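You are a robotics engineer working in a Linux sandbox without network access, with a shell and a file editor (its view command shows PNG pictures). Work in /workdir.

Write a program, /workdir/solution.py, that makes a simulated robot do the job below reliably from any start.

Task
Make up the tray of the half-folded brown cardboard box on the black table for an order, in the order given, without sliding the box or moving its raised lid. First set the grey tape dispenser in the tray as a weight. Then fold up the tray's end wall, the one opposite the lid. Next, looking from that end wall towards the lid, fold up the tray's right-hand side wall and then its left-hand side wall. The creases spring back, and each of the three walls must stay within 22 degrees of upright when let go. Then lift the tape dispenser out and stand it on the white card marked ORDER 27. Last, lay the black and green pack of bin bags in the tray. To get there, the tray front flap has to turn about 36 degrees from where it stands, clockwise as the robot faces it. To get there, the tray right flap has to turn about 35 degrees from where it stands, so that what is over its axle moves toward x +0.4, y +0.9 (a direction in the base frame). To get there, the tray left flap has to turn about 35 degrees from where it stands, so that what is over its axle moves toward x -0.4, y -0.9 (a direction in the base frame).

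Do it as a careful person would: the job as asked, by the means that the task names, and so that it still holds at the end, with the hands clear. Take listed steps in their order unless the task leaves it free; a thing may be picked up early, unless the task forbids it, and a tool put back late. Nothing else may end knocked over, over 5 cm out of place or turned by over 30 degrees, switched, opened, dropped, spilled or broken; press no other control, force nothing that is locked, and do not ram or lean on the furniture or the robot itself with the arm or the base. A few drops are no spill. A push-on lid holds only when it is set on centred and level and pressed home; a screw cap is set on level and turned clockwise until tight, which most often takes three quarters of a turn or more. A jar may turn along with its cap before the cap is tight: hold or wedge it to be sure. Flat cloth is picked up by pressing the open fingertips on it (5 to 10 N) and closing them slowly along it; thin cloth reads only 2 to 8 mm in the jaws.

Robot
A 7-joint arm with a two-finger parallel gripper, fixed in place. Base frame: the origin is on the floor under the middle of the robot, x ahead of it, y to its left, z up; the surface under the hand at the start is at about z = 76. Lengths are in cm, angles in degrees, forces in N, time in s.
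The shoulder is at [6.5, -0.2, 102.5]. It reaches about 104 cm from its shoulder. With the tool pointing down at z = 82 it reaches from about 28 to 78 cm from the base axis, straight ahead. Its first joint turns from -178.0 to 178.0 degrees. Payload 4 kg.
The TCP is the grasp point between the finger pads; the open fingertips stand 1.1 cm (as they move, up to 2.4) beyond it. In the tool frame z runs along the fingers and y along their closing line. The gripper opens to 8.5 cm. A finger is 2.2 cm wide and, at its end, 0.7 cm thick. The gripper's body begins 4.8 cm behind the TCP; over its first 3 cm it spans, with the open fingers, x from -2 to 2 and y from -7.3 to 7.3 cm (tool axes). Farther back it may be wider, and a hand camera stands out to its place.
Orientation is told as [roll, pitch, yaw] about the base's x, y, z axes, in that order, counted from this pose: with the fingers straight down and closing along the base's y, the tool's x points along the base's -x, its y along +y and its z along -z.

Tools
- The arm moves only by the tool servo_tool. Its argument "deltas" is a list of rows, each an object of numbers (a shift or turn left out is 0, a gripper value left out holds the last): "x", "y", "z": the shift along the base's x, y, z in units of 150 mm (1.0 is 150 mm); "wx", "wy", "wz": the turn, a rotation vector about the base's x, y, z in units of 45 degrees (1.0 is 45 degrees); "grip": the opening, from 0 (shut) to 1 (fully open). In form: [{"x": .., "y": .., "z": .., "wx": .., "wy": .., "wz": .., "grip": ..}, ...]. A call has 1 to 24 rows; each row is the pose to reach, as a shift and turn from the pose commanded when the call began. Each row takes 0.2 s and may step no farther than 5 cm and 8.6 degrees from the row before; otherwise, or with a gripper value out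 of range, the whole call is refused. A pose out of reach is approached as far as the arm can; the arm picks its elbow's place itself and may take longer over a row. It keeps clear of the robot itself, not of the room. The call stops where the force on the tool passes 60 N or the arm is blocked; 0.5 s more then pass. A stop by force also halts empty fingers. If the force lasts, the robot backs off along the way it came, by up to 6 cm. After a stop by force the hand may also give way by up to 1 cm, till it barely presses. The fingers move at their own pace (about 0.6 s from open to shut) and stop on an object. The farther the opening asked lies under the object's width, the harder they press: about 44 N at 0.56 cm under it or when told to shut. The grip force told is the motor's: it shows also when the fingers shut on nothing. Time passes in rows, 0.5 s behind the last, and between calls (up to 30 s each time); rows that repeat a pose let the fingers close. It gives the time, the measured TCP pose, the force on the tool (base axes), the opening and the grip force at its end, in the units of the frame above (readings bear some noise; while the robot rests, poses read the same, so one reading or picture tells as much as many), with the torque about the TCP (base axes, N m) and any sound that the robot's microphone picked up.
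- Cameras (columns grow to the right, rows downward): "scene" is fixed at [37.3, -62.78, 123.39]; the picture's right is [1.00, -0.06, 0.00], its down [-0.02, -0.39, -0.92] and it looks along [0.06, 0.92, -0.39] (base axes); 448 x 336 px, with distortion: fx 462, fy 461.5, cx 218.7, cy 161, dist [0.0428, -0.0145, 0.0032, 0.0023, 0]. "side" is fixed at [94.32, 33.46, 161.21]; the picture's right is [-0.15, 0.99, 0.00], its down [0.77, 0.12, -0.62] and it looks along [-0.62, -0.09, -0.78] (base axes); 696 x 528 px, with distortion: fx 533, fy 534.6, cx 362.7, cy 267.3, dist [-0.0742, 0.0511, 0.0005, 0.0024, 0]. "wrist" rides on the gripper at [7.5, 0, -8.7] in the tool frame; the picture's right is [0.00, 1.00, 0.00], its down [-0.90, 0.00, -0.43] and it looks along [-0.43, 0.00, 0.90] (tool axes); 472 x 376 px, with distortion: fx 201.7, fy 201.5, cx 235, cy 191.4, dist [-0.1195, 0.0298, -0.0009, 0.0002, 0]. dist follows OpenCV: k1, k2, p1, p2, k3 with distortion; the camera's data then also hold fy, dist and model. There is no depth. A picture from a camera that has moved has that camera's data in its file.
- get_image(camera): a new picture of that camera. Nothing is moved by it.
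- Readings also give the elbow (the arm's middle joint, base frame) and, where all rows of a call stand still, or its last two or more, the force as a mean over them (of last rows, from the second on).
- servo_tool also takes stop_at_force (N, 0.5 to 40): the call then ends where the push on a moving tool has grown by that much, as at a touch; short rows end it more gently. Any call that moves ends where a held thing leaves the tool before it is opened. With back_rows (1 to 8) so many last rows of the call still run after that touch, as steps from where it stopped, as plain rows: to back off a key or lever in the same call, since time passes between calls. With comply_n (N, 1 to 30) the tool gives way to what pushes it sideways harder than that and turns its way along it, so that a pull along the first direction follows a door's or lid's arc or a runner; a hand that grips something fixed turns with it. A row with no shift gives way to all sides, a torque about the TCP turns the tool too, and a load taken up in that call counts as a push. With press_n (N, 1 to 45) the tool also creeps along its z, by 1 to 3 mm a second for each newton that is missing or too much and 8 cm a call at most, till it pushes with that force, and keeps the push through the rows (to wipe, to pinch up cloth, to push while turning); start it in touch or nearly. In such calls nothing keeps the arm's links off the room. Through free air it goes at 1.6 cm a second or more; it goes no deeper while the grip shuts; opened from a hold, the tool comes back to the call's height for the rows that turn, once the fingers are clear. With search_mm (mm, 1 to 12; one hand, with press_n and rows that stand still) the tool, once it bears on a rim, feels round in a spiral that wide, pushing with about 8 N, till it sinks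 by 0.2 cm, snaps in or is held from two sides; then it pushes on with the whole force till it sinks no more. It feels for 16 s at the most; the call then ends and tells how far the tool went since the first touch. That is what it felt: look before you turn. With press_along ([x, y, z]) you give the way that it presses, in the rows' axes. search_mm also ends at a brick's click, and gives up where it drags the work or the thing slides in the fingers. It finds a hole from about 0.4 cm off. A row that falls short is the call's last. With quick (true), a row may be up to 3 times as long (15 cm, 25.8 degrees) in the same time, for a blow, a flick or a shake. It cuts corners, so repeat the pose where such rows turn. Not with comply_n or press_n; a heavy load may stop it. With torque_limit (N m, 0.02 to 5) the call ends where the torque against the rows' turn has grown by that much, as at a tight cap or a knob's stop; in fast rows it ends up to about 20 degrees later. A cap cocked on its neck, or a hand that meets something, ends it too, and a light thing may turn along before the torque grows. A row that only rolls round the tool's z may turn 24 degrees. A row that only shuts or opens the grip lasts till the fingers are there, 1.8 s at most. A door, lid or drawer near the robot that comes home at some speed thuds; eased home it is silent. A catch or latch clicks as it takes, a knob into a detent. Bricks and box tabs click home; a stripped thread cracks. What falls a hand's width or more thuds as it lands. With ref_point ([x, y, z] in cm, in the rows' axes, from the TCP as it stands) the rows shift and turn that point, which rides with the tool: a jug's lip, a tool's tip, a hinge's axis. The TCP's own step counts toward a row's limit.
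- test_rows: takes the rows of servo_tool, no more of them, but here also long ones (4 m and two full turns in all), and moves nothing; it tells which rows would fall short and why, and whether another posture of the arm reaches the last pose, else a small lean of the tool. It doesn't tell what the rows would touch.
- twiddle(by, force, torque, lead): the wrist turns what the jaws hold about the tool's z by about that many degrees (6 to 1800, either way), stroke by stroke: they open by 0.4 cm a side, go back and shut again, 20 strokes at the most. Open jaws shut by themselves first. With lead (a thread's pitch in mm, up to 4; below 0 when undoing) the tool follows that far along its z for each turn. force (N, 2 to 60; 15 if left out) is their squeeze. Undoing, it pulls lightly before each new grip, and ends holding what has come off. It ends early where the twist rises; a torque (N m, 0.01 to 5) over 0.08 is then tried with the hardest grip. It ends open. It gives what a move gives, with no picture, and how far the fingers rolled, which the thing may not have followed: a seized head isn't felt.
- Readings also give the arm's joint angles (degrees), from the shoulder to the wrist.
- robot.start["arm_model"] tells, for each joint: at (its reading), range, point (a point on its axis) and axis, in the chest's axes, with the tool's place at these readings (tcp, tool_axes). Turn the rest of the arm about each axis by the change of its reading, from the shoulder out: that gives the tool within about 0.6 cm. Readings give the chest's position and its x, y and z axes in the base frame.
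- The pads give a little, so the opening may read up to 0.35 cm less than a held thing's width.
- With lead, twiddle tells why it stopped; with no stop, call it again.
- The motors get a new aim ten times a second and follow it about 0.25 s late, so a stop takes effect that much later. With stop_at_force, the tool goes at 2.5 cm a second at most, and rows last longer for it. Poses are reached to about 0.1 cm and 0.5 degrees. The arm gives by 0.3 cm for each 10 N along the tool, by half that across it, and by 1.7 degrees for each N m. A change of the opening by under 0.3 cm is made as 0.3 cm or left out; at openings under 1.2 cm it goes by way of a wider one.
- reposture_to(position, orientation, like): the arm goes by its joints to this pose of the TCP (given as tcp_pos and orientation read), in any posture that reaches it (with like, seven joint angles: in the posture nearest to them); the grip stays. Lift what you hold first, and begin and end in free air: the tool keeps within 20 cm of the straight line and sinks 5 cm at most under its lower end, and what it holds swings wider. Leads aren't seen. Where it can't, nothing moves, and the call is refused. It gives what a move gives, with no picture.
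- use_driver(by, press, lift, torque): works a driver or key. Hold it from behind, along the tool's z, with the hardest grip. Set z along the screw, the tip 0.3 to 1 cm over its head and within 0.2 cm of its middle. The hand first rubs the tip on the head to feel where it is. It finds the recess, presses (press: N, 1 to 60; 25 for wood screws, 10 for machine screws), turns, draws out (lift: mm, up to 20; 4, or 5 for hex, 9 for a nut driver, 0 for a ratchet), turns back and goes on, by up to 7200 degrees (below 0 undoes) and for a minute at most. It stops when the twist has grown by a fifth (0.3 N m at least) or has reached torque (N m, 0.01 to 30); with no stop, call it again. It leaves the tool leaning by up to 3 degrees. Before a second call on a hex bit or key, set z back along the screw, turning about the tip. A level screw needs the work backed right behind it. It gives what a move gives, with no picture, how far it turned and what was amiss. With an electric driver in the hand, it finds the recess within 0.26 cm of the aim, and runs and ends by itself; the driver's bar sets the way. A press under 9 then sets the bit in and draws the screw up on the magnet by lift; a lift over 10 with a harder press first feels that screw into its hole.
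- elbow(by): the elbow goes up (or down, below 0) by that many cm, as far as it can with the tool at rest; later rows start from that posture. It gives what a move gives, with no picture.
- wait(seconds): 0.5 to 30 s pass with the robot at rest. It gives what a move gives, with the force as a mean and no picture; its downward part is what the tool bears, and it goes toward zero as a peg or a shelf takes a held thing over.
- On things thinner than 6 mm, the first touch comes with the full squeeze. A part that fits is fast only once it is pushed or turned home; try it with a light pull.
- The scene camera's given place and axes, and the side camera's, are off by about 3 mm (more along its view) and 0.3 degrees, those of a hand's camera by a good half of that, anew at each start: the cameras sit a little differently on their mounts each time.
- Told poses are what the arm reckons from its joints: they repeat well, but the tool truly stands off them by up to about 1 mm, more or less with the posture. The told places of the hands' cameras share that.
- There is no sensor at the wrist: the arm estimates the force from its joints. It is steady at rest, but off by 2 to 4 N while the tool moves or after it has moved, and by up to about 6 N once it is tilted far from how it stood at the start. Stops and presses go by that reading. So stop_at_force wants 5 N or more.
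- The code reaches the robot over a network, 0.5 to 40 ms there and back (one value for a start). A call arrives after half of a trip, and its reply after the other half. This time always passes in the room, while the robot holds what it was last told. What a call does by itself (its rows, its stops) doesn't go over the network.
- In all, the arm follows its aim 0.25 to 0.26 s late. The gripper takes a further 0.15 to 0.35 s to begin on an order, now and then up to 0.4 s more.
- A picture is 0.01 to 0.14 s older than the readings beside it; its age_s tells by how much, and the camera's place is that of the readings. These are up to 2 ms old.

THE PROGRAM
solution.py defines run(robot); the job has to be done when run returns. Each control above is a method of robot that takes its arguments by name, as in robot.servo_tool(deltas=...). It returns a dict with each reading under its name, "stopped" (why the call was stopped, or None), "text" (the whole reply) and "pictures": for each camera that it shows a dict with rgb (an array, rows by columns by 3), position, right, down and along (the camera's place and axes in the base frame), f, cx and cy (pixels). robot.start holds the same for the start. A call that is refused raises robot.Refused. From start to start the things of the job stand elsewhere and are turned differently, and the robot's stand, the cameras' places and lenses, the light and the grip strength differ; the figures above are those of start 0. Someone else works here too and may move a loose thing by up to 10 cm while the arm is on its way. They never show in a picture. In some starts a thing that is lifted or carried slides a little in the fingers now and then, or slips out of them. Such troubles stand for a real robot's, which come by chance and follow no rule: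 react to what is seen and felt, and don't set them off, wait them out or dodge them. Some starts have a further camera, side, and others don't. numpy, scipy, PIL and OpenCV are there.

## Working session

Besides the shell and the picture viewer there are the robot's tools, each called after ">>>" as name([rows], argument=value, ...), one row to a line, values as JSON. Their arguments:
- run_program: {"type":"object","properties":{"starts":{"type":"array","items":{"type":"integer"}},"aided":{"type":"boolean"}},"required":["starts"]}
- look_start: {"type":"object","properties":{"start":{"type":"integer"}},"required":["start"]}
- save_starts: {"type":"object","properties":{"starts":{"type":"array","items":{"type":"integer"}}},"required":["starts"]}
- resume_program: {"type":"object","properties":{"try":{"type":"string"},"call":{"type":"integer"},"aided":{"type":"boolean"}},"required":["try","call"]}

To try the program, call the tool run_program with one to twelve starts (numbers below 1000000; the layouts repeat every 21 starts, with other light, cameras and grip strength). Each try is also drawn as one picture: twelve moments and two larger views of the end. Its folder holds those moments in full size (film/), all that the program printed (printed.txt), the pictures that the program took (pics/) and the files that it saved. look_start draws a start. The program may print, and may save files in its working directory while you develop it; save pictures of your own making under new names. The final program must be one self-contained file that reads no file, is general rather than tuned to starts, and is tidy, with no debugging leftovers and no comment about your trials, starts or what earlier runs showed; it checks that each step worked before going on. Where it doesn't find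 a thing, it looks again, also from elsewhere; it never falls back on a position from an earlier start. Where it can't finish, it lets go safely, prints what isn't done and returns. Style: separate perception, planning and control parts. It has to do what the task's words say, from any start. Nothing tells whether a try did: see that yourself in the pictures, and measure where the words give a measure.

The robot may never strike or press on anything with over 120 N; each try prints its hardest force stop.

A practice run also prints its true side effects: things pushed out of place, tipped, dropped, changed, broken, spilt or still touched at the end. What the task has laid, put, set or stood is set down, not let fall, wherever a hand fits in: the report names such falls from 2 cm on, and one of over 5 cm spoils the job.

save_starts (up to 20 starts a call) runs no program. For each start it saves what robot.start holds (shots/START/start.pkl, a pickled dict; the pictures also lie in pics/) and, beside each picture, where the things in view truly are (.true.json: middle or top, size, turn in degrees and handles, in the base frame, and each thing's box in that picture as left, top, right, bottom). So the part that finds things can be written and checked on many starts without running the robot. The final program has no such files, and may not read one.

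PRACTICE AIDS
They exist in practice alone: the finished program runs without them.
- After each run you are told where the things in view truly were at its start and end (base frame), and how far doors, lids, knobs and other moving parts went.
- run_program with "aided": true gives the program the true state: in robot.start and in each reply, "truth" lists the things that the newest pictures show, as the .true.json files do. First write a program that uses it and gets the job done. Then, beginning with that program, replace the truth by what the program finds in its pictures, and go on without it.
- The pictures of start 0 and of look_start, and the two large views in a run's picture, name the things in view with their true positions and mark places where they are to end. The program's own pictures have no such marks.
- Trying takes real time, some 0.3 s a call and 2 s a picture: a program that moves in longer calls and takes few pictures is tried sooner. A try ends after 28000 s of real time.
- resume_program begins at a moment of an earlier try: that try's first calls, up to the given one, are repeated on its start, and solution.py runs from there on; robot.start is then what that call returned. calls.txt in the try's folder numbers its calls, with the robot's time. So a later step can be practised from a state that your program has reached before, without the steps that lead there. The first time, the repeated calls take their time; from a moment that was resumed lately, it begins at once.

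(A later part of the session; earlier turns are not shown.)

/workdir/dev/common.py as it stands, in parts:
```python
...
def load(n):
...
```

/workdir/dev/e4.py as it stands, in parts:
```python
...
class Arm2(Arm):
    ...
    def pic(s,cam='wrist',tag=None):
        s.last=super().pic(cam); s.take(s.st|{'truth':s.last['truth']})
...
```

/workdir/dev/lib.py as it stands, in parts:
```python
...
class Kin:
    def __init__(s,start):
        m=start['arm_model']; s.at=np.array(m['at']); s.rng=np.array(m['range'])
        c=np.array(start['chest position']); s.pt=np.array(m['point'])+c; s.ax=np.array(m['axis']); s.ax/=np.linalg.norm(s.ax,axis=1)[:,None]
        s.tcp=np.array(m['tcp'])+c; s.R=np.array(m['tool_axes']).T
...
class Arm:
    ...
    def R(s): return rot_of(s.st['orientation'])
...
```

>>> run_program(starts=[1,7,13,17,4,5], aided=true)

```text
start 1: the program ran to its end; ended at 110 s after 95 calls; force stops 1, the hardest at 76 N; side effects: none; picture: runs/006_start1/film.png
truly, at the start (base frame, cm): tape dispenser middle [75.0, 2.8, 79.6], turned 45.0 degrees; half-folded box middle [55.2, 26.9, 76.1], turned -25.0 degrees; tray front flap middle [43.1, 32.5, 78.4], turned to 54.0 degrees (shut 90.0, open 0.0); tray right flap middle [49.6, 16.0, 78.4], turned to 55.0 degrees (shut 90.0, open 0.0); tray left flap middle [59.9, 38.1, 78.4], turned to 55.0 degrees (shut 90.0, open 0.0); order card middle [31.1, 45.3, 76.1], turned 45.0 degrees; roll of bin bags middle [33.3, 65.7, 78.6], turned 45.0 degrees; lid right corner tab middle [66.5, 9.6, 100.7], turned to 85.4 degrees (shut 85.0, open 0.0); lid right flap middle [65.2, 8.6, 88.5], turned to 73.0 degrees (shut 73.0, open 0.0); lid right back tab middle [63.2, 9.1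, 77.6], turned to 87.7 degrees (shut 88.0, open 0.0); lid front flap middle [71.8, 19.1, 100.0], turned to 74.0 degrees (shut 74.0, open 0.0); tray right corner tab middle [39.5, 22.6, 79.8], turned to 81.0 degrees (shut 90.0, open 0.0); lid top flap middle [72.9, 18.6, 87.4], turned to 82.0 degrees (shut 82.0, open 0.0)
truly, at the end (base frame, cm): tape dispenser middle [31.1, 45.4, 79.8], turned 44.0 degrees; half-folded box middle [55.1, 27.2, 76.1], turned -25.0 degrees; tray front flap middle [44.1, 32.3, 78.9], turned to 80.9 degrees (shut 90.0, open 0.0); tray right flap middle [50.2, 17.8, 78.9], turned to 89.6 degrees (shut 90.0, open 0.0); tray left flap middle [59.1, 37.0, 78.9], turned to 90.4 degrees (shut 90.0, open 0.0); order card middle [31.1, 45.3, 76.1], turned 45.0 degrees; roll of bin bags middle [54.2, 27.7, 78.8], turned 155.0 degrees; lid front flap middle [71.7, 19.5, 100.0], turned to 74.0 degrees (shut 74.0, open 0.0); tray left corner tab middle [49.2, 40.3, 79.7], turned to 124.4 degrees (shut 90.0, open 0.0); tray right corner tab middle [41.3, 23.2, 79.7], turned to 124.1 degrees (shut 90.0, open 0.0); lid left corner tab middle [75.6, 29.7, 100.7], turned to 85.4 degrees (shut 85.0, open 0.0); lid right corner tab middle [66.4, 9.9, 100.7], turned to 85.4 degrees (shut 85.0, open 0.0); lid top flap middle [72.8, 19.0, 87.4], turned to 82.0 degrees (shut 82.0, open 0.0); lid left flap middle [75.5, 31.2, 88.5], turned to 73.0 degrees (shut 73.0, open 0.0); lid right flap middle [65.2, 9.0, 88.5], turned to 73.0 degrees (shut 73.0, open 0.0); lid back flap middle [68.5, 21.0, 76.1], turned to -0.0 degrees (shut 98.0, open 0.0)
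truly, parts that move: tray front flap turns from 90 (shut) to 0 (open) degrees: 54 at the start, 53.6 to 103.2 on the way, 80.9 at the end; tray right flap turns from 90 (shut) to 0 (open) degrees: 55 at the start, 54.8 to 107.5 on the way, 89.6 at the end; tray left flap turns from 90 (shut) to 0 (open) degrees: 55 at the start, 54.8 to 108.2 on the way, 90.4 at the end; lid right corner tab turns from 85 (shut) to 0 (open) degrees: 85.4 at the start, 85.4 to 85.4 on the way, 85.4 at the end; lid right flap turns from 73 (shut) to 0 (open) degrees: 73 at the start, 73 to 73 on the way, 73 at the end; lid right back tab turns from 88 (shut) to 0 (open) degrees: 87.7 at the start, 87.7 to 87.7 on the way, 87.7 at the end; lid front flap turns from 74 (shut) to 0 (open) degrees: 74 at the start, 74 to 74 on the way, 74 at the end; tray right corner tab turns from 90 (shut) to 0 (open) degrees: 81 at the start, -0.1 to 142.1 on the way, 124.1 at the end
STOPPED stopped in row 3: the force on the tool passed its limit at 76 N (the readings are from after the stop); the commanded p
  SLIDE tape dis t 16.5 rel [-2.  -0.8  8.6] -> [-1.3 -0.5  5.8] tilt 0 tcp [75.9, 2.79, 85.48] gap 0.0 c [75.0, 2.8, 79.6] 45.0
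LOST 16.5 [75.9, 2.79, 85.48] [-1.2, 6.6, -134.9] F [0.4, -2.1, 35.3] M [0.53, -0.17, -0.19] gap 0.0 27.9
{'name': 'tape dispenser', 'centre': [75.0, 2.8, 79.6], 'size': [15.0, 5.8, 7.2], 'yaw': 45.0, 'tilt': 0, 'foot_top_z': [76.0, 83.2]}
  SLIDE tape dis t 28.6 rel [ 0.   0.  -0.6] -> [ 0.1 -0.  -0.2] tilt 0 tcp [52.69, -1.48, 87.46] gap 5.8 c [52.7, -1.4, 87.7] 80.0
    {'front': 80.8, 'left corne': 124.5, 'left': 90.5, 'right corne': 124.2, 'right': 89.8} [55.1, 27.2, 76.1] -25.0 0

start 7: the program ran to its end; ended at 72 s after 62 calls; force stops 0; side effects: tape was dropped, not set down; picture: runs/006_start7/film.png
truly, at the start (base frame, cm): tape dispenser middle [82.0, 2.9, 79.6], turned 45.0 degrees; half-folded box middle [62.2, 26.9, 76.1], turned -25.0 degrees; tray front flap middle [50.2, 32.5, 78.4], turned to 54.0 degrees (shut 90.0, open 0.0); tray right flap middle [56.6, 16.1, 78.4], turned to 55.0 degrees (shut 90.0, open 0.0); tray left flap middle [66.9, 38.2, 78.4], turned to 55.0 degrees (shut 90.0, open 0.0); order card middle [38.2, 45.3, 76.1], turned 45.0 degrees; roll of bin bags middle [40.4, 65.7, 78.6], turned 45.0 degrees; tray right corner tab middle [46.5, 22.6, 79.8], turned to 81.0 degrees (shut 90.0, open 0.0); lid right corner tab middle [73.5, 9.6, 100.7], turned to 85.4 degrees (shut 85.0, open 0.0); lid front flap middle [78.9, 19.1, 100.0], turned to 74.0 degrees (shut 74.0, open 0.0); tray left corner tab middle [55.5, 42.2, 79.7], turned to 64.0 degrees (shut 90.0, open 0.0); lid right flap middle [72.3, 8.7, 88.5], turned to 73.0 degrees (shut 73.0, open 0.0); lid left corner tab middle [82.7, 29.4, 100.7], turned to 85.4 degrees (shut 85.0, open 0.0); lid top flap middle [79.9, 18.6, 87.4],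 turned to 82.0 degrees (shut 82.0, open 0.0); lid left flap middle [82.6, 30.9, 88.5], turned to 73.0 degrees (shut 73.0, open 0.0); lid right back tab middle [70.3, 9.1, 77.6], turned to 87.7 degrees (shut 88.0, open 0.0)
truly, at the end (base frame, cm): tape dispenser middle [62.1, 27.0, 79.8], turned 156.0 degrees; half-folded box middle [62.2, 26.7, 76.1], turned -25.0 degrees; tray front flap middle [51.2, 31.7, 78.9], turned to 80.6 degrees (shut 90.0, open 0.0); tray right flap middle [57.3, 17.2, 78.9], turned to 88.7 degrees (shut 90.0, open 0.0); tray left flap middle [66.8, 38.0, 78.3], turned to 53.7 degrees (shut 90.0, open 0.0); order card middle [38.2, 45.3, 76.1], turned 45.0 degrees; roll of bin bags middle [40.4, 65.7, 78.6], turned 45.0 degrees; tray right corner tab middle [48.3, 22.6, 79.7], turned to 121.5 degrees (shut 90.0, open 0.0); tray left corner tab middle [57.0, 41.2, 79.7], turned to 63.9 degrees (shut 90.0, open 0.0); lid back flap middle [75.6, 20.5, 76.1], turned to 0.0 degrees (shut 98.0, open 0.0); lid top flap middle [79.9, 18.5, 87.4], turned to 82.0 degrees (shut 82.0, open 0.0); lid left flap middle [82.6, 30.8, 88.5], turned to 73.0 degrees (shut 73.0, open 0.0); lid right flap middle [72.3, 8.5, 88.5], turned to 73.0 degrees (shut 73.0, open 0.0); lid left back tab middle [81.0, 32.0, 77.6], turned to 87.7 degrees (shut 88.0, open 0.0); lid right back tab middle [70.4, 8.9, 77.6], turned to 87.7 degrees (shut 88.0, open 0.0); lid front flap middle [78.9, 19.0, 100.0], turned to 74.0 degrees (shut 74.0, open 0.0)
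truly, parts that move: tray front flap turns from 90 (shut) to 0 (open) degrees: 54 at the start, 53.9 to 102.2 on the way, 80.6 at the end; tray right flap turns from 90 (shut) to 0 (open) degrees: 55 at the start, 54.9 to 106.6 on the way, 88.7 at the end; tray left flap turns from 90 (shut) to 0 (open) degrees: 55 at the start, 38.8 to 55 on the way, 53.7 at the end; tray right corner tab turns from 90 (shut) to 0 (open) degrees: 81 at the start, 81 to 138.1 on the way, 121.5 at the end; lid right corner tab turns from 85 (shut) to 0 (open) degrees: 85.4 at the start, 85.4 to 85.4 on the way, 85.4 at the end; lid front flap turns from 74 (shut) to 0 (open) degrees: 74 at the start, 74 to 74 on the way, 74 at the end; tray left corner tab turns from 90 (shut) to 0 (open) degrees: 64 at the start, 63.9 to 64 on the way, 63.9 at the end; lid right flap turns from 73 (shut) to 0 (open) degrees: 73 at the start, 73 to 73 on the way, 73 at the end
  SLIDE tape dis t 21.4 rel [ 0.3  0.  -0.6] -> [ 0.  -0.  -0.2] tilt 2 tcp [55.88, 13.34, 87.34] gap 5.8 c [55.9, 13.3, 87.5] 155.0
    {'front': 80.4, 'left corne': 64.0, 'left': 53.6, 'right corne': 121.9, 'right': 89.1} [62.2, 26.9, 76.1] -25.0 0
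  SLIDE tape dis t 70.0 rel [ 0.  -0.1 -0.5] -> [ 0.1 -0.1  8.4] tilt 0 tcp [62.18, 27.06, 88.17] gap 5.88 c [62.1, 27.0, 79.8] 156.0
  SLIDE tape dis t 70.9 rel [ 0.1 -0.1  8.4] -> [-0.7 -0.2  7.9] tilt 0 tcp [61.56, 27.46, 87.65] gap 0.0 c [62.1, 27.0, 79.8] 156.0
STOPPED stopped in row 1: the held thing left the tool; the commanded pose is now the measured one
LOST 70.9 [61.56, 27.46, 87.65] [0.3, -0.3, -27.8] F [-0.4, -1.2, 0.3] M [0.04, -0.11, 0.03] gap 0.0 27.5

start 13: the program ran to its end; ended at 94 s after 89 calls; force stops 0; side effects: none; picture: runs/006_start13/film.png
truly, at the start (base frame, cm): tape dispenser middle [67.9, -4.2, 79.6], turned 45.0 degrees; half-folded box middle [48.1, 19.8, 76.1], turned -25.0 degrees; tray front flap middle [36.0, 25.4, 78.4], turned to 54.0 degrees (shut 90.0, open 0.0); tray right flap middle [42.5, 9.0, 78.4], turned to 55.0 degrees (shut 90.0, open 0.0); tray left flap middle [52.8, 31.1, 78.4], turned to 55.0 degrees (shut 90.0, open 0.0); order card middle [24.0, 38.2, 76.1], turned 45.0 degrees; roll of bin bags middle [26.2, 58.6, 78.6], turned 45.0 degrees; tray left corner tab middle [41.4, 35.1, 79.7], turned to 64.0 degrees (shut 90.0, open 0.0); box lid middle [-1.7, 67.9, 106.5], turned to -0.0 degrees (shut 0.0, open 98.0); takeaway box middle [-1.9, 67.6, 104.6], turned -138.0 degrees; box lid middle [-1.8, 68.4, 100.1], turned to -0.0 degrees (shut 0.0, open 98.0); takeaway box middle [-2.2, 68.1, 98.2], turned -139.0 degrees; tray right corner tab middle [32.4, 15.5, 79.8], turned to 81.0 degrees (shut 90.0, open 0.0); takeaway box middle [-3.8, 69.2, 111.1], turned -139.0 degrees; box lid middle [-2.6, 69.0, 93.6], turned to -0.0 degrees (shut 0.0, open 98.0); box lid middle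 [-3.5, 69.4, 112.9], turned to -0.0 degrees (shut 0.0, open 98.0)
truly, at the end (base frame, cm): tape dispenser middle [24.0, 38.3, 79.8], turned 45.0 degrees; half-folded box middle [48.1, 20.0, 76.1], turned -25.0 degrees; tray front flap middle [37.1, 25.1, 78.9], turned to 81.4 degrees (shut 90.0, open 0.0); tray right flap middle [43.1, 10.7, 78.9], turned to 91.3 degrees (shut 90.0, open 0.0); tray left flap middle [52.1, 29.8, 78.9], turned to 89.9 degrees (shut 90.0, open 0.0); order card middle [24.1, 38.2, 76.1], turned 45.0 degrees; roll of bin bags middle [47.4, 20.4, 78.8], turned 155.0 degrees; lid front flap middle [64.7, 12.2, 100.0], turned to 74.0 degrees (shut 74.0, open 0.0); tray left corner tab middle [42.2, 33.1, 79.7], turned to 125.3 degrees (shut 90.0, open 0.0); tray right corner tab middle [34.2, 16.2, 79.7], turned to 126.3 degrees (shut 90.0, open 0.0); lid left corner tab middle [68.6, 22.4, 100.7], turned to 85.4 degrees (shut 85.0, open 0.0); lid right corner tab middle [59.3, 2.7, 100.7], turned to 85.4 degrees (shut 85.0, open 0.0); lid top flap middle [65.8, 11.7, 87.4], turned to 82.0 degrees (shut 82.0, open 0.0); lid left flap middle [68.5, 24.0, 88.5], turned to 73.0 degrees (shut 73.0, open 0.0); lid right flap middle [58.1, 1.8, 88.5], turned to 73.0 degrees (shut 73.0, open 0.0); lid back flap middle [61.5, 13.7, 76.1], turned to -0.0 degrees (shut 98.0, open 0.0)
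truly, parts that move: tray front flap turns from 90 (shut) to 0 (open) degrees: 54 at the start, 53.9 to 103 on the way, 81.4 at the end; tray right flap turns from 90 (shut) to 0 (open) degrees: 55 at the start, 54.9 to 109.1 on the way, 91.3 at the end; tray left flap turns from 90 (shut) to 0 (open) degrees: 55 at the start, 54.9 to 107.7 on the way, 89.9 at the end; tray left corner tab turns from 90 (shut) to 0 (open) degrees: 64 at the start, 64 to 143.3 on the way, 125.3 at the end; box lid turns from 0 (shut) to 98 (open) degrees: -0 at the start, -0 to -0 on the way, -0 at the end; box lid turns from 0 (shut) to 98 (open) degrees: -0 at the start, -0 to -0 on the way, -0 at the end; tray right corner tab turns from 90 (shut) to 0 (open) degrees: 81 at the start, 81 to 144 on the way, 126.3 at the end; box lid turns from 0 (shut) to 98 (open) degrees: -0 at the start, -0 to -0 on the way, -0 at the end
    {'front': 81.3, 'left corne': 125.5, 'left': 90.0, 'right corne': 126.4, 'right': 91.4} [48.1, 20.0, 76.1] -25.0 0
  MOVED roll of  t 76.8 (array([26.2, 58.6, 78.6]), 45.0) -> [28.3 54.3 78.7] 56.0 3 tcp [26.15, 58.62, 91.92] -> [26.19, 58.56, 85.03]

start 17: the program ran to its end; ended at 94 s after 85 calls; force stops 1, the hardest at 69 N; side effects: none; picture: runs/006_start17/film.png
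truly, at the start (base frame, cm): tape dispenser middle [60.8, 2.9, 79.6], turned 45.0 degrees; half-folded box middle [41.0, 26.9, 76.1], turned -25.0 degrees; tray front flap middle [29.0, 32.5, 78.4], turned to 54.0 degrees (shut 90.0, open 0.0); tray right flap middle [35.4, 16.0, 78.4], turned to 55.0 degrees (shut 90.0, open 0.0); tray left flap middle [45.7, 38.1, 78.4], turned to 55.0 degrees (shut 90.0, open 0.0); order card middle [17.0, 45.3, 76.1], turned 45.0 degrees; roll of bin bags middle [19.1, 65.7, 78.6], turned 45.0 degrees; lid front flap middle [57.6, 19.1, 100.0], turned to 74.0 degrees (shut 74.0, open 0.0); lid left corner tab middle [61.5, 29.3, 100.7], turned to 85.4 degrees (shut 85.0, open 0.0); lid right corner tab middle [52.3, 9.6, 100.7], turned to 85.4 degrees (shut 85.0, open 0.0); lid left flap middle [61.4, 30.9, 88.5], turned to 73.0 degrees (shut 73.0, open 0.0); lid top flap middle [58.7, 18.6, 87.4], turned to 82.0 degrees (shut 82.0, open 0.0); lid right flap middle [51.1, 8.7, 88.5], turned to 73.0 degrees (shut 73.0, open 0.0); lid back flap middle [54.4, 20.6, 76.1], turned to -0.0 degrees (shut 98.0, open 0.0); tray left corner tab middle [34.3, 42.1, 79.7], turned to 64.0 degrees (shut 90.0, open 0.0); lid right back tab middle [49.1, 9.1, 77.6], turned to 87.7 degrees (shut 88.0, open 0.0)
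truly, at the end (base frame, cm): tape dispenser middle [17.0, 45.3, 79.8], turned 45.0 degrees; half-folded box middle [40.9, 27.2, 76.1], turned -25.0 degrees; tray front flap middle [29.9, 32.3, 78.8], turned to 80.2 degrees (shut 90.0, open 0.0); tray right flap middle [36.0, 17.8, 78.9], turned to 90.4 degrees (shut 90.0, open 0.0); tray left flap middle [45.0, 37.1, 78.9], turned to 88.8 degrees (shut 90.0, open 0.0); order card middle [17.0, 45.3, 76.1], turned 45.0 degrees; roll of bin bags middle [40.1, 27.6, 78.8], turned 155.0 degrees; lid front flap middle [57.6, 19.5, 100.0], turned to 74.0 degrees (shut 74.0, open 0.0); tray left corner tab middle [35.0, 40.4, 79.7], turned to 121.4 degrees (shut 90.0, open 0.0); tray right corner tab middle [27.1, 23.3, 79.7], turned to 124.5 degrees (shut 90.0, open 0.0); lid left corner tab middle [61.4, 29.7, 100.7], turned to 85.4 degrees (shut 85.0, open 0.0); lid right corner tab middle [52.3, 10.0, 100.7], turned to 85.4 degrees (shut 85.0, open 0.0); lid top flap middle [58.7, 19.0, 87.4], turned to 82.0 degrees (shut 82.0, open 0.0); lid left flap middle [61.3, 31.3, 88.5], turned to 73.0 degrees (shut 73.0, open 0.0); lid right flap middle [51.0, 9.0, 88.5], turned to 73.0 degrees (shut 73.0, open 0.0); lid back flap middle [54.3, 21.0, 76.1], turned to -0.0 degrees (shut 98.0, open 0.0)
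truly, parts that move: tray front flap turns from 90 (shut) to 0 (open) degrees: 54 at the start, 53.5 to 102.5 on the way, 80.2 at the end; tray right flap turns from 90 (shut) to 0 (open) degrees: 55 at the start, 54.9 to 107.6 on the way, 90.4 at the end; tray left flap turns from 90 (shut) to 0 (open) degrees: 55 at the start, 54.9 to 106.3 on the way, 88.8 at the end; lid front flap turns from 74 (shut) to 0 (open) degrees: 74 at the start, 74 to 74 on the way, 74 at the end; lid left corner tab turns from 85 (shut) to 0 (open) degrees: 85.4 at the start, 85.4 to 85.4 on the way, 85.4 at the end; lid right corner tab turns from 85 (shut) to 0 (open) degrees: 85.4 at the start, 85.4 to 85.4 on the way, 85.4 at the end; lid left flap turns from 73 (shut) to 0 (open) degrees: 73 at the start, 73 to 73 on the way, 73 at the end; lid top flap turns from 82 (shut) to 0 (open) degrees: 82 at the start, 82 to 82 on the way, 82 at the end
  MOVED half-fol t 8.8 (array([41. , 26.9, 76.1]), -25.0) -> [41.  27.1 76.6] -25.0 0 tcp [55.82, -2.09, 107.97] -> [61.13, 1.76, 94.75]
  MOVED half-fol t 9.7 (array([41. , 27.1, 76.6]), -25.0) -> [40.9 27.2 76.1] -25.0 0 tcp [61.13, 1.76, 94.75] -> [61.65, 2.07, 94.33]
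STOPPED stopped in row 2: the force on the tool passed its limit at 69 N (the readings are from after the stop); the commanded p
  SLIDE tape dis t 14.7 rel [ 0.2 -0.1 -0.4] -> [ 0.2 -0.  -0.3] tilt 2 tcp [60.86, 2.72, 81.98] gap 5.83 c [61.0, 2.9, 82.3] 46.0
  SLIDE tape dis t 18.4 rel [ 0.2 -0.  -0.2] -> [ 0.2 -0.  -0.3] tilt 4 tcp [38.59, -1.52, 87.45] gap 5.83 c [38.6, -1.3, 87.7] 79.0
    {'front': 80.1, 'left corne': 121.6, 'left': 89.1, 'right corne': 124.6, 'right': 90.6} [40.9, 27.2, 76.1] -25.0 0

start 4: the program ran to its end; ended at 102 s after 85 calls; force stops 0; side effects: none; picture: runs/006_start4/film.png
truly, at the start (base frame, cm): tape dispenser middle [71.4, 6.4, 79.6], turned 45.0 degrees; half-folded box middle [51.6, 30.4, 76.1], turned -25.0 degrees; tray front flap middle [39.6, 36.0, 78.4], turned to 54.0 degrees (shut 90.0, open 0.0); tray right flap middle [46.0, 19.6, 78.4], turned to 55.0 degrees (shut 90.0, open 0.0); tray left flap middle [56.3, 41.7, 78.4], turned to 55.0 degrees (shut 90.0, open 0.0); order card middle [27.6, 48.8, 76.1], turned 45.0 degrees; roll of bin bags middle [29.7, 69.2, 78.6], turned 45.0 degrees; lid right corner tab middle [62.9, 13.1, 100.7], turned to 85.4 degrees (shut 85.0, open 0.0); lid front flap middle [68.3, 22.7, 100.0], turned to 74.0 degrees (shut 74.0, open 0.0); lid right flap middle [61.7, 12.2, 88.5], turned to 73.0 degrees (shut 73.0, open 0.0); lid top flap middle [69.3, 22.2, 87.4], turned to 82.0 degrees (shut 82.0, open 0.0); lid left corner tab middle [72.1, 32.9, 100.7], turned to 85.4 degrees (shut 85.0, open 0.0); lid right back tab middle [59.7, 12.6, 77.6], turned to 87.7 degrees (shut 88.0, open 0.0); lid left flap middle [72.0, 34.4, 88.5], turned to 73.0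 degrees (shut 73.0, open 0.0); tray right corner tab middle [35.9, 26.1, 79.8], turned to 81.0 degrees (shut 90.0, open 0.0); lid back flap middle [65.0, 24.2, 76.1], turned to -0.0 degrees (shut 98.0, open 0.0)
truly, at the end (base frame, cm): tape dispenser middle [27.7, 48.9, 79.8], turned 44.0 degrees; half-folded box middle [51.5, 30.8, 76.1], turned -25.0 degrees; tray front flap middle [40.6, 35.8, 78.9], turned to 81.7 degrees (shut 90.0, open 0.0); tray right flap middle [46.6, 21.4, 78.9], turned to 90.3 degrees (shut 90.0, open 0.0); tray left flap middle [55.5, 40.6, 78.9], turned to 90.2 degrees (shut 90.0, open 0.0); order card middle [27.6, 48.9, 76.1], turned 45.0 degrees; roll of bin bags middle [50.6, 31.3, 78.8], turned 155.0 degrees; lid front flap middle [68.2, 23.1, 100.0], turned to 74.0 degrees (shut 74.0, open 0.0); tray right corner tab middle [37.7, 26.8, 79.7], turned to 125.8 degrees (shut 90.0, open 0.0); tray left corner tab middle [45.6, 43.8, 79.7], turned to 125.4 degrees (shut 90.0, open 0.0); lid right corner tab middle [62.9, 13.5, 100.7], turned to 85.4 degrees (shut 85.0, open 0.0); lid left corner tab middle [72.0, 33.3, 100.7], turned to 85.4 degrees (shut 85.0, open 0.0); lid top flap middle [69.3, 22.6, 87.4], turned to 82.0 degrees (shut 82.0, open 0.0); lid left flap middle [71.9, 34.9, 88.5], turned to 73.0 degrees (shut 73.0, open 0.0); lid right flap middle [61.7, 12.6, 88.5], turned to 73.0 degrees (shut 73.0, open 0.0); lid back flap middle [64.9, 24.6, 76.1], turned to -0.0 degrees (shut 98.0, open 0.0)
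truly, parts that move: tray front flap turns from 90 (shut) to 0 (open) degrees: 54 at the start, 53.8 to 103.4 on the way, 81.7 at the end; tray right flap turns from 90 (shut) to 0 (open) degrees: 55 at the start, 54.9 to 108.2 on the way, 90.3 at the end; tray left flap turns from 90 (shut) to 0 (open) degrees: 55 at the start, 54.9 to 108.1 on the way, 90.2 at the end; lid right corner tab turns from 85 (shut) to 0 (open) degrees: 85.4 at the start, 85.4 to 85.4 on the way, 85.4 at the end; lid front flap turns from 74 (shut) to 0 (open) degrees: 74 at the start, 74 to 74 on the way, 74 at the end; lid right flap turns from 73 (shut) to 0 (open) degrees: 73 at the start, 73 to 73 on the way, 73 at the end; lid top flap turns from 82 (shut) to 0 (open) degrees: 82 at the start, 82 to 82 on the way, 82 at the end; lid left corner tab turns from 85 (shut) to 0 (open) degrees: 85.4 at the start, 85.4 to 85.4 on the way, 85.4 at the end
    {'front': 81.6, 'left corne': 125.5, 'left': 90.4, 'right corne': 126.0, 'right': 90.5} [51.5, 30.8, 76.1] -25.0 0

start 5: the program ran to its end; ended at 105 s after 85 calls; force stops 0; side effects: none; picture: runs/006_start5/film.png
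truly, at the start (base frame, cm): tape dispenser middle [71.4, 6.4, 79.6], turned 45.0 degrees; half-folded box middle [51.6, 30.4, 76.1], turned -25.0 degrees; tray front flap middle [39.6, 36.0, 78.4], turned to 54.0 degrees (shut 90.0, open 0.0); tray right flap middle [46.0, 19.6, 78.4], turned to 55.0 degrees (shut 90.0, open 0.0); tray left flap middle [56.3, 41.7, 78.4], turned to 55.0 degrees (shut 90.0, open 0.0); order card middle [27.6, 48.8, 76.1], turned 45.0 degrees; roll of bin bags middle [29.7, 69.2, 78.6], turned 45.0 degrees; lid right corner tab middle [62.9, 13.1, 100.7], turned to 85.4 degrees (shut 85.0, open 0.0); lid right flap middle [61.7, 12.2, 88.5], turned to 73.0 degrees (shut 73.0, open 0.0); lid front flap middle [68.3, 22.7, 100.0], turned to 74.0 degrees (shut 74.0, open 0.0); lid right back tab middle [59.7, 12.6, 77.6], turned to 87.7 degrees (shut 88.0, open 0.0); lid top flap middle [69.3, 22.2, 87.4], turned to 82.0 degrees (shut 82.0, open 0.0); tray right corner tab middle [35.9, 26.1, 79.8], turned to 81.0 degrees (shut 90.0, open 0.0); lid left corner tab middle [72.1, 32.9, 100.7], turned to 85.4 degrees (shut 85.0, open 0.0); lid back flap middle [65.0, 24.2, 76.1], turned to -0.0 degrees (shut 98.0, open 0.0); lid left flap middle [72.0, 34.4, 88.5], turned to 73.0 degrees (shut 73.0, open 0.0)
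truly, at the end (base frame, cm): tape dispenser middle [27.6, 48.8, 79.8], turned 45.0 degrees; half-folded box middle [51.6, 30.6, 76.1], turned -25.0 degrees; tray front flap middle [40.6, 35.7, 78.9], turned to 80.4 degrees (shut 90.0, open 0.0); tray right flap middle [46.7, 21.2, 78.9], turned to 91.1 degrees (shut 90.0, open 0.0); tray left flap middle [55.6, 40.3, 78.9], turned to 91.3 degrees (shut 90.0, open 0.0); order card middle [27.6, 48.8, 76.1], turned 45.0 degrees; roll of bin bags middle [50.4, 31.2, 78.8], turned 155.0 degrees; tray left corner tab middle [45.6, 43.7, 79.7], turned to 124.9 degrees (shut 90.0, open 0.0); tray right corner tab middle [37.7, 26.7, 79.7], turned to 125.7 degrees (shut 90.0, open 0.0); lid front flap middle [68.3, 22.9, 100.0], turned to 74.0 degrees (shut 74.0, open 0.0); lid left corner tab middle [72.1, 33.1, 100.7], turned to 85.4 degrees (shut 85.0, open 0.0); lid right corner tab middle [63.0, 13.3, 100.7], turned to 85.4 degrees (shut 85.0, open 0.0); lid top flap middle [69.3, 22.4, 87.4], turned to 82.0 degrees (shut 82.0, open 0.0); lid left flap middle [72.0, 34.6, 88.5], turned to 73.0 degrees (shut 73.0, open 0.0); lid right flap middle [61.7, 12.4, 88.5], turned to 73.0 degrees (shut 73.0, open 0.0); lid back flap middle [65.0, 24.4, 76.1], turned to -0.0 degrees (shut 98.0, open 0.0)
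truly, parts that move: tray front flap turns from 90 (shut) to 0 (open) degrees: 54 at the start, 53.9 to 102.7 on the way, 80.4 at the end; tray right flap turns from 90 (shut) to 0 (open) degrees: 55 at the start, 54.9 to 109 on the way, 91.1 at the end; tray left flap turns from 90 (shut) to 0 (open) degrees: 55 at the start, 54.9 to 108 on the way, 91.3 at the end; lid right corner tab turns from 85 (shut) to 0 (open) degrees: 85.4 at the start, 85.4 to 85.4 on the way, 85.4 at the end; lid right flap turns from 73 (shut) to 0 (open) degrees: 73 at the start, 73 to 73 on the way, 73 at the end; lid front flap turns from 74 (shut) to 0 (open) degrees: 74 at the start, 74 to 74 on the way, 74 at the end; lid right back tab turns from 88 (shut) to 0 (open) degrees: 87.7 at the start, 87.7 to 87.7 on the way, 87.7 at the end; lid top flap turns from 82 (shut) to 0 (open) degrees: 82 at the start, 82 to 82 on the way, 82 at the end
    {'front': 80.3, 'left corne': 125.0, 'left': 91.4, 'right corne': 125.8, 'right': 91.3} [51.6, 30.6, 76.1] -25.0 0
```

```bash
cd /workdir
cd dev; python3 - <<'E'
import pickle,glob,numpy as np
for n in [4,5,13]:
    o=None
    for f in sorted(glob.glob(f'../runs/006_start{n}/*.pkl')):
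        d=pickle.load(open(f,'rb')); c=d['truth']['half-folded box']['centre']
        if c!=o: print(n,f.split('/')[-1],c)
        o=c
print([ (f.split('/')[-1][:-4],pickle.load(open(f,'rb'))['gap']) for f in sorted(glob.glob('../runs/006_start13/*.pkl'))])
E
cat > geo.py <<'E'
import numpy as np,cv2,pickle
def project(pic,P):
    d=np.asarray(P,float)-pic['position']; z=d@pic['along']; x=d@pic['right']/z; y=d@pic['down']/z
    k1,k2,p1,p2,k3=pic['dist']; r=x*x+y*y; s=1+r*(k1+r*(k2+r*k3))
    return np.stack([pic['f']*(x*s+2*p1*x*y+p2*(r+2*x*x))+pic['cx'],pic['fy']*(y*s+p1*(r+2*y*y)+2*p2*x*y)+pic['cy']],-1)
def frame(t,yaw=None):
    a=np.radians(t['yaw'] if yaw is None else yaw); return np.array([t['centre'][0],t['centre'][1],76.]),np.array([[np.cos(a),-np.sin(a),0],[np.sin(a),np.cos(a),0],[0,0,1]])
def rect(pic,O,R,o,e1,e2,r1,r2,px=30):
    a=np.arange(r1[0],r1[1],1/px); b=np.arange(r2[1],r2[0],-1/px); A,B=np.meshgrid(a,b)
    P=O+(np.array(o)+A[...,None]*np.array(e1)+B[...,None]*np.array(e2))@R.T
    uv=project(pic,P).astype(np.float32); im=cv2.remap(pic['rgb'][...,::-1],uv[...,0],uv[...,1],cv2.INTER_CUBIC)
    im=(255*(im/255.)**0.75).astype(np.uint8)
    for k in range(int(np.ceil(r1[0])),int(r1[1])+1):
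        for j in range(int(np.ceil(r2[0])),int(r2[1])+1):
            cv2.circle(im,(int((k-r1[0])*px),int((r2[1]-j)*px)),2 if k%5==0 and j%5==0 else 0,(0,0,255),-1)
            if k%5==0 and j%5==0: cv2.putText(im,f'{k},{j}',(int((k-r1[0])*px)+2,int((r2[1]-j)*px)-2),0,.35,(255,0,255),1)
    return im
def L(f): return pickle.load(open('/workdir/runs/'+f+'.pkl','rb'))
def tile(ims,W=1500):
    rows=[];cur=[];w=0
    for i in ims:
        if w+i.shape[1]>W and cur: rows.append(cur);cur=[];w=0
        cur.append(i);w+=i.shape[1]
    rows.append(cur); out=[]
    for r in rows:
        h=max(i.shape[0] for i in r); x=np.hstack([np.pad(i,((0,h-i.shape[0]),(0,0),(0,0))) for i in r]); out.append(np.pad(x,((0,4),(0,max(0,W-x.shape[1])),(0,0)))[:,:W])
    return np.vstack(out)
E
python3 - <<'E'
from geo import *
ims=[]
d=L('003_start0/box2'); O,R=frame({'centre':[44.5,23.35],'yaw':-25}); c,s=np.cos(np.radians(55)),np.sin(np.radians(55))
ims.append(rect(d['pic'],O,R,[0,10.6,.1],[1,0,0],[0,c,s],(-13.5,13.5),(-1,7),26))
ims.append(rect(d['pic'],O,R,[-11.65,0,.1],[0,1,0],[-np.cos(np.radians(54)),0,np.sin(np.radians(54))],(-13.5,13.5),(-1,7),26))
d=L('003_start0/dis3'); O2,R2=frame({'centre':[64.3,-.65],'yaw':45})
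ims.append(rect(d['pic'],O2,R2,[0,-2.9,0],[1,0,0],[0,0,1],(-9,9),(-1,9),26))
d=L('005_start0/f3'); O3,R3=frame({'centre':[45.8,22.8],'yaw':155})
ims.append(rect(d['pic'],O3,R3,[0,1,0],[1,0,0],[0,0,1],(-9,9),(-1,9),26))
d=L('003_start0/dis2')
ims.append(rect(d['pic'],O2,R2,[0,0,5.5],[1,0,0],[0,1,0],(-9,9),(-5,5),26))
O4,R4=frame({'centre':[22.7,62.2],'yaw':45})
for t in ['bag2','bag3']:
    ims.append(rect(L('003_start0/'+t)['pic'],O4,R4,[0,0,3],[1,0,0],[0,1,0],(-12,12),(-5,5),26))
d=L('003_start0/scene1')
ims.append(rect(d['pic'],O,R,[0,-12.2,0],[1,0,0],[0,0,1],(9,24),(-1,28),16))
cv2.imwrite('../view/a.png',tile(ims))
E
```

```text
4 01_survey.pkl [51.6, 30.4, 76.1]
4 04_dis_hover.pkl [51.5, 30.8, 76.3]
4 05_dis_near.pkl [51.5, 30.8, 76.1]
4 10_tray2.pkl [51.6, 30.8, 76.1]
4 11_tray3.pkl [51.5, 30.8, 76.1]
5 01_survey.pkl [51.6, 30.4, 76.1]
5 04_dis_hover.pkl [51.6, 30.6, 76.1]
13 01_survey.pkl [48.1, 19.8, 76.1]
13 04_dis_hover.pkl [48.1, 20.0, 76.1]
[('01_survey', 8.51), ('02_survey', 8.51), ('03_disfar', 8.51), ('04_dis_hover', 8.51), ('05_dis_near', 8.51), ('06_dis_held', 5.79), ('07_dis_put', 8.51), ('08_tray0', 8.51), ('09_tray1', 8.51), ('10_tray2', 8.48), ('11_tray3', 8.51), ('12_card', 8.51), ('13_dis2_hover', 8.51), ('14_dis2_near', 8.51), ('15_dis2_held', 5.79), ('16_dis2_put', 8.51), ('17_bagfar', 8.51), ('18_bag_hover', 8.51), ('19_bag_near', 8.51), ('20_bag_hover', 8.51), ('21_bag_near', 8.51), ('22_bag_held', 4.96), ('23_bag_put', 8.51), ('24_end', 8.51), ('25_end', 8.51)]
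```

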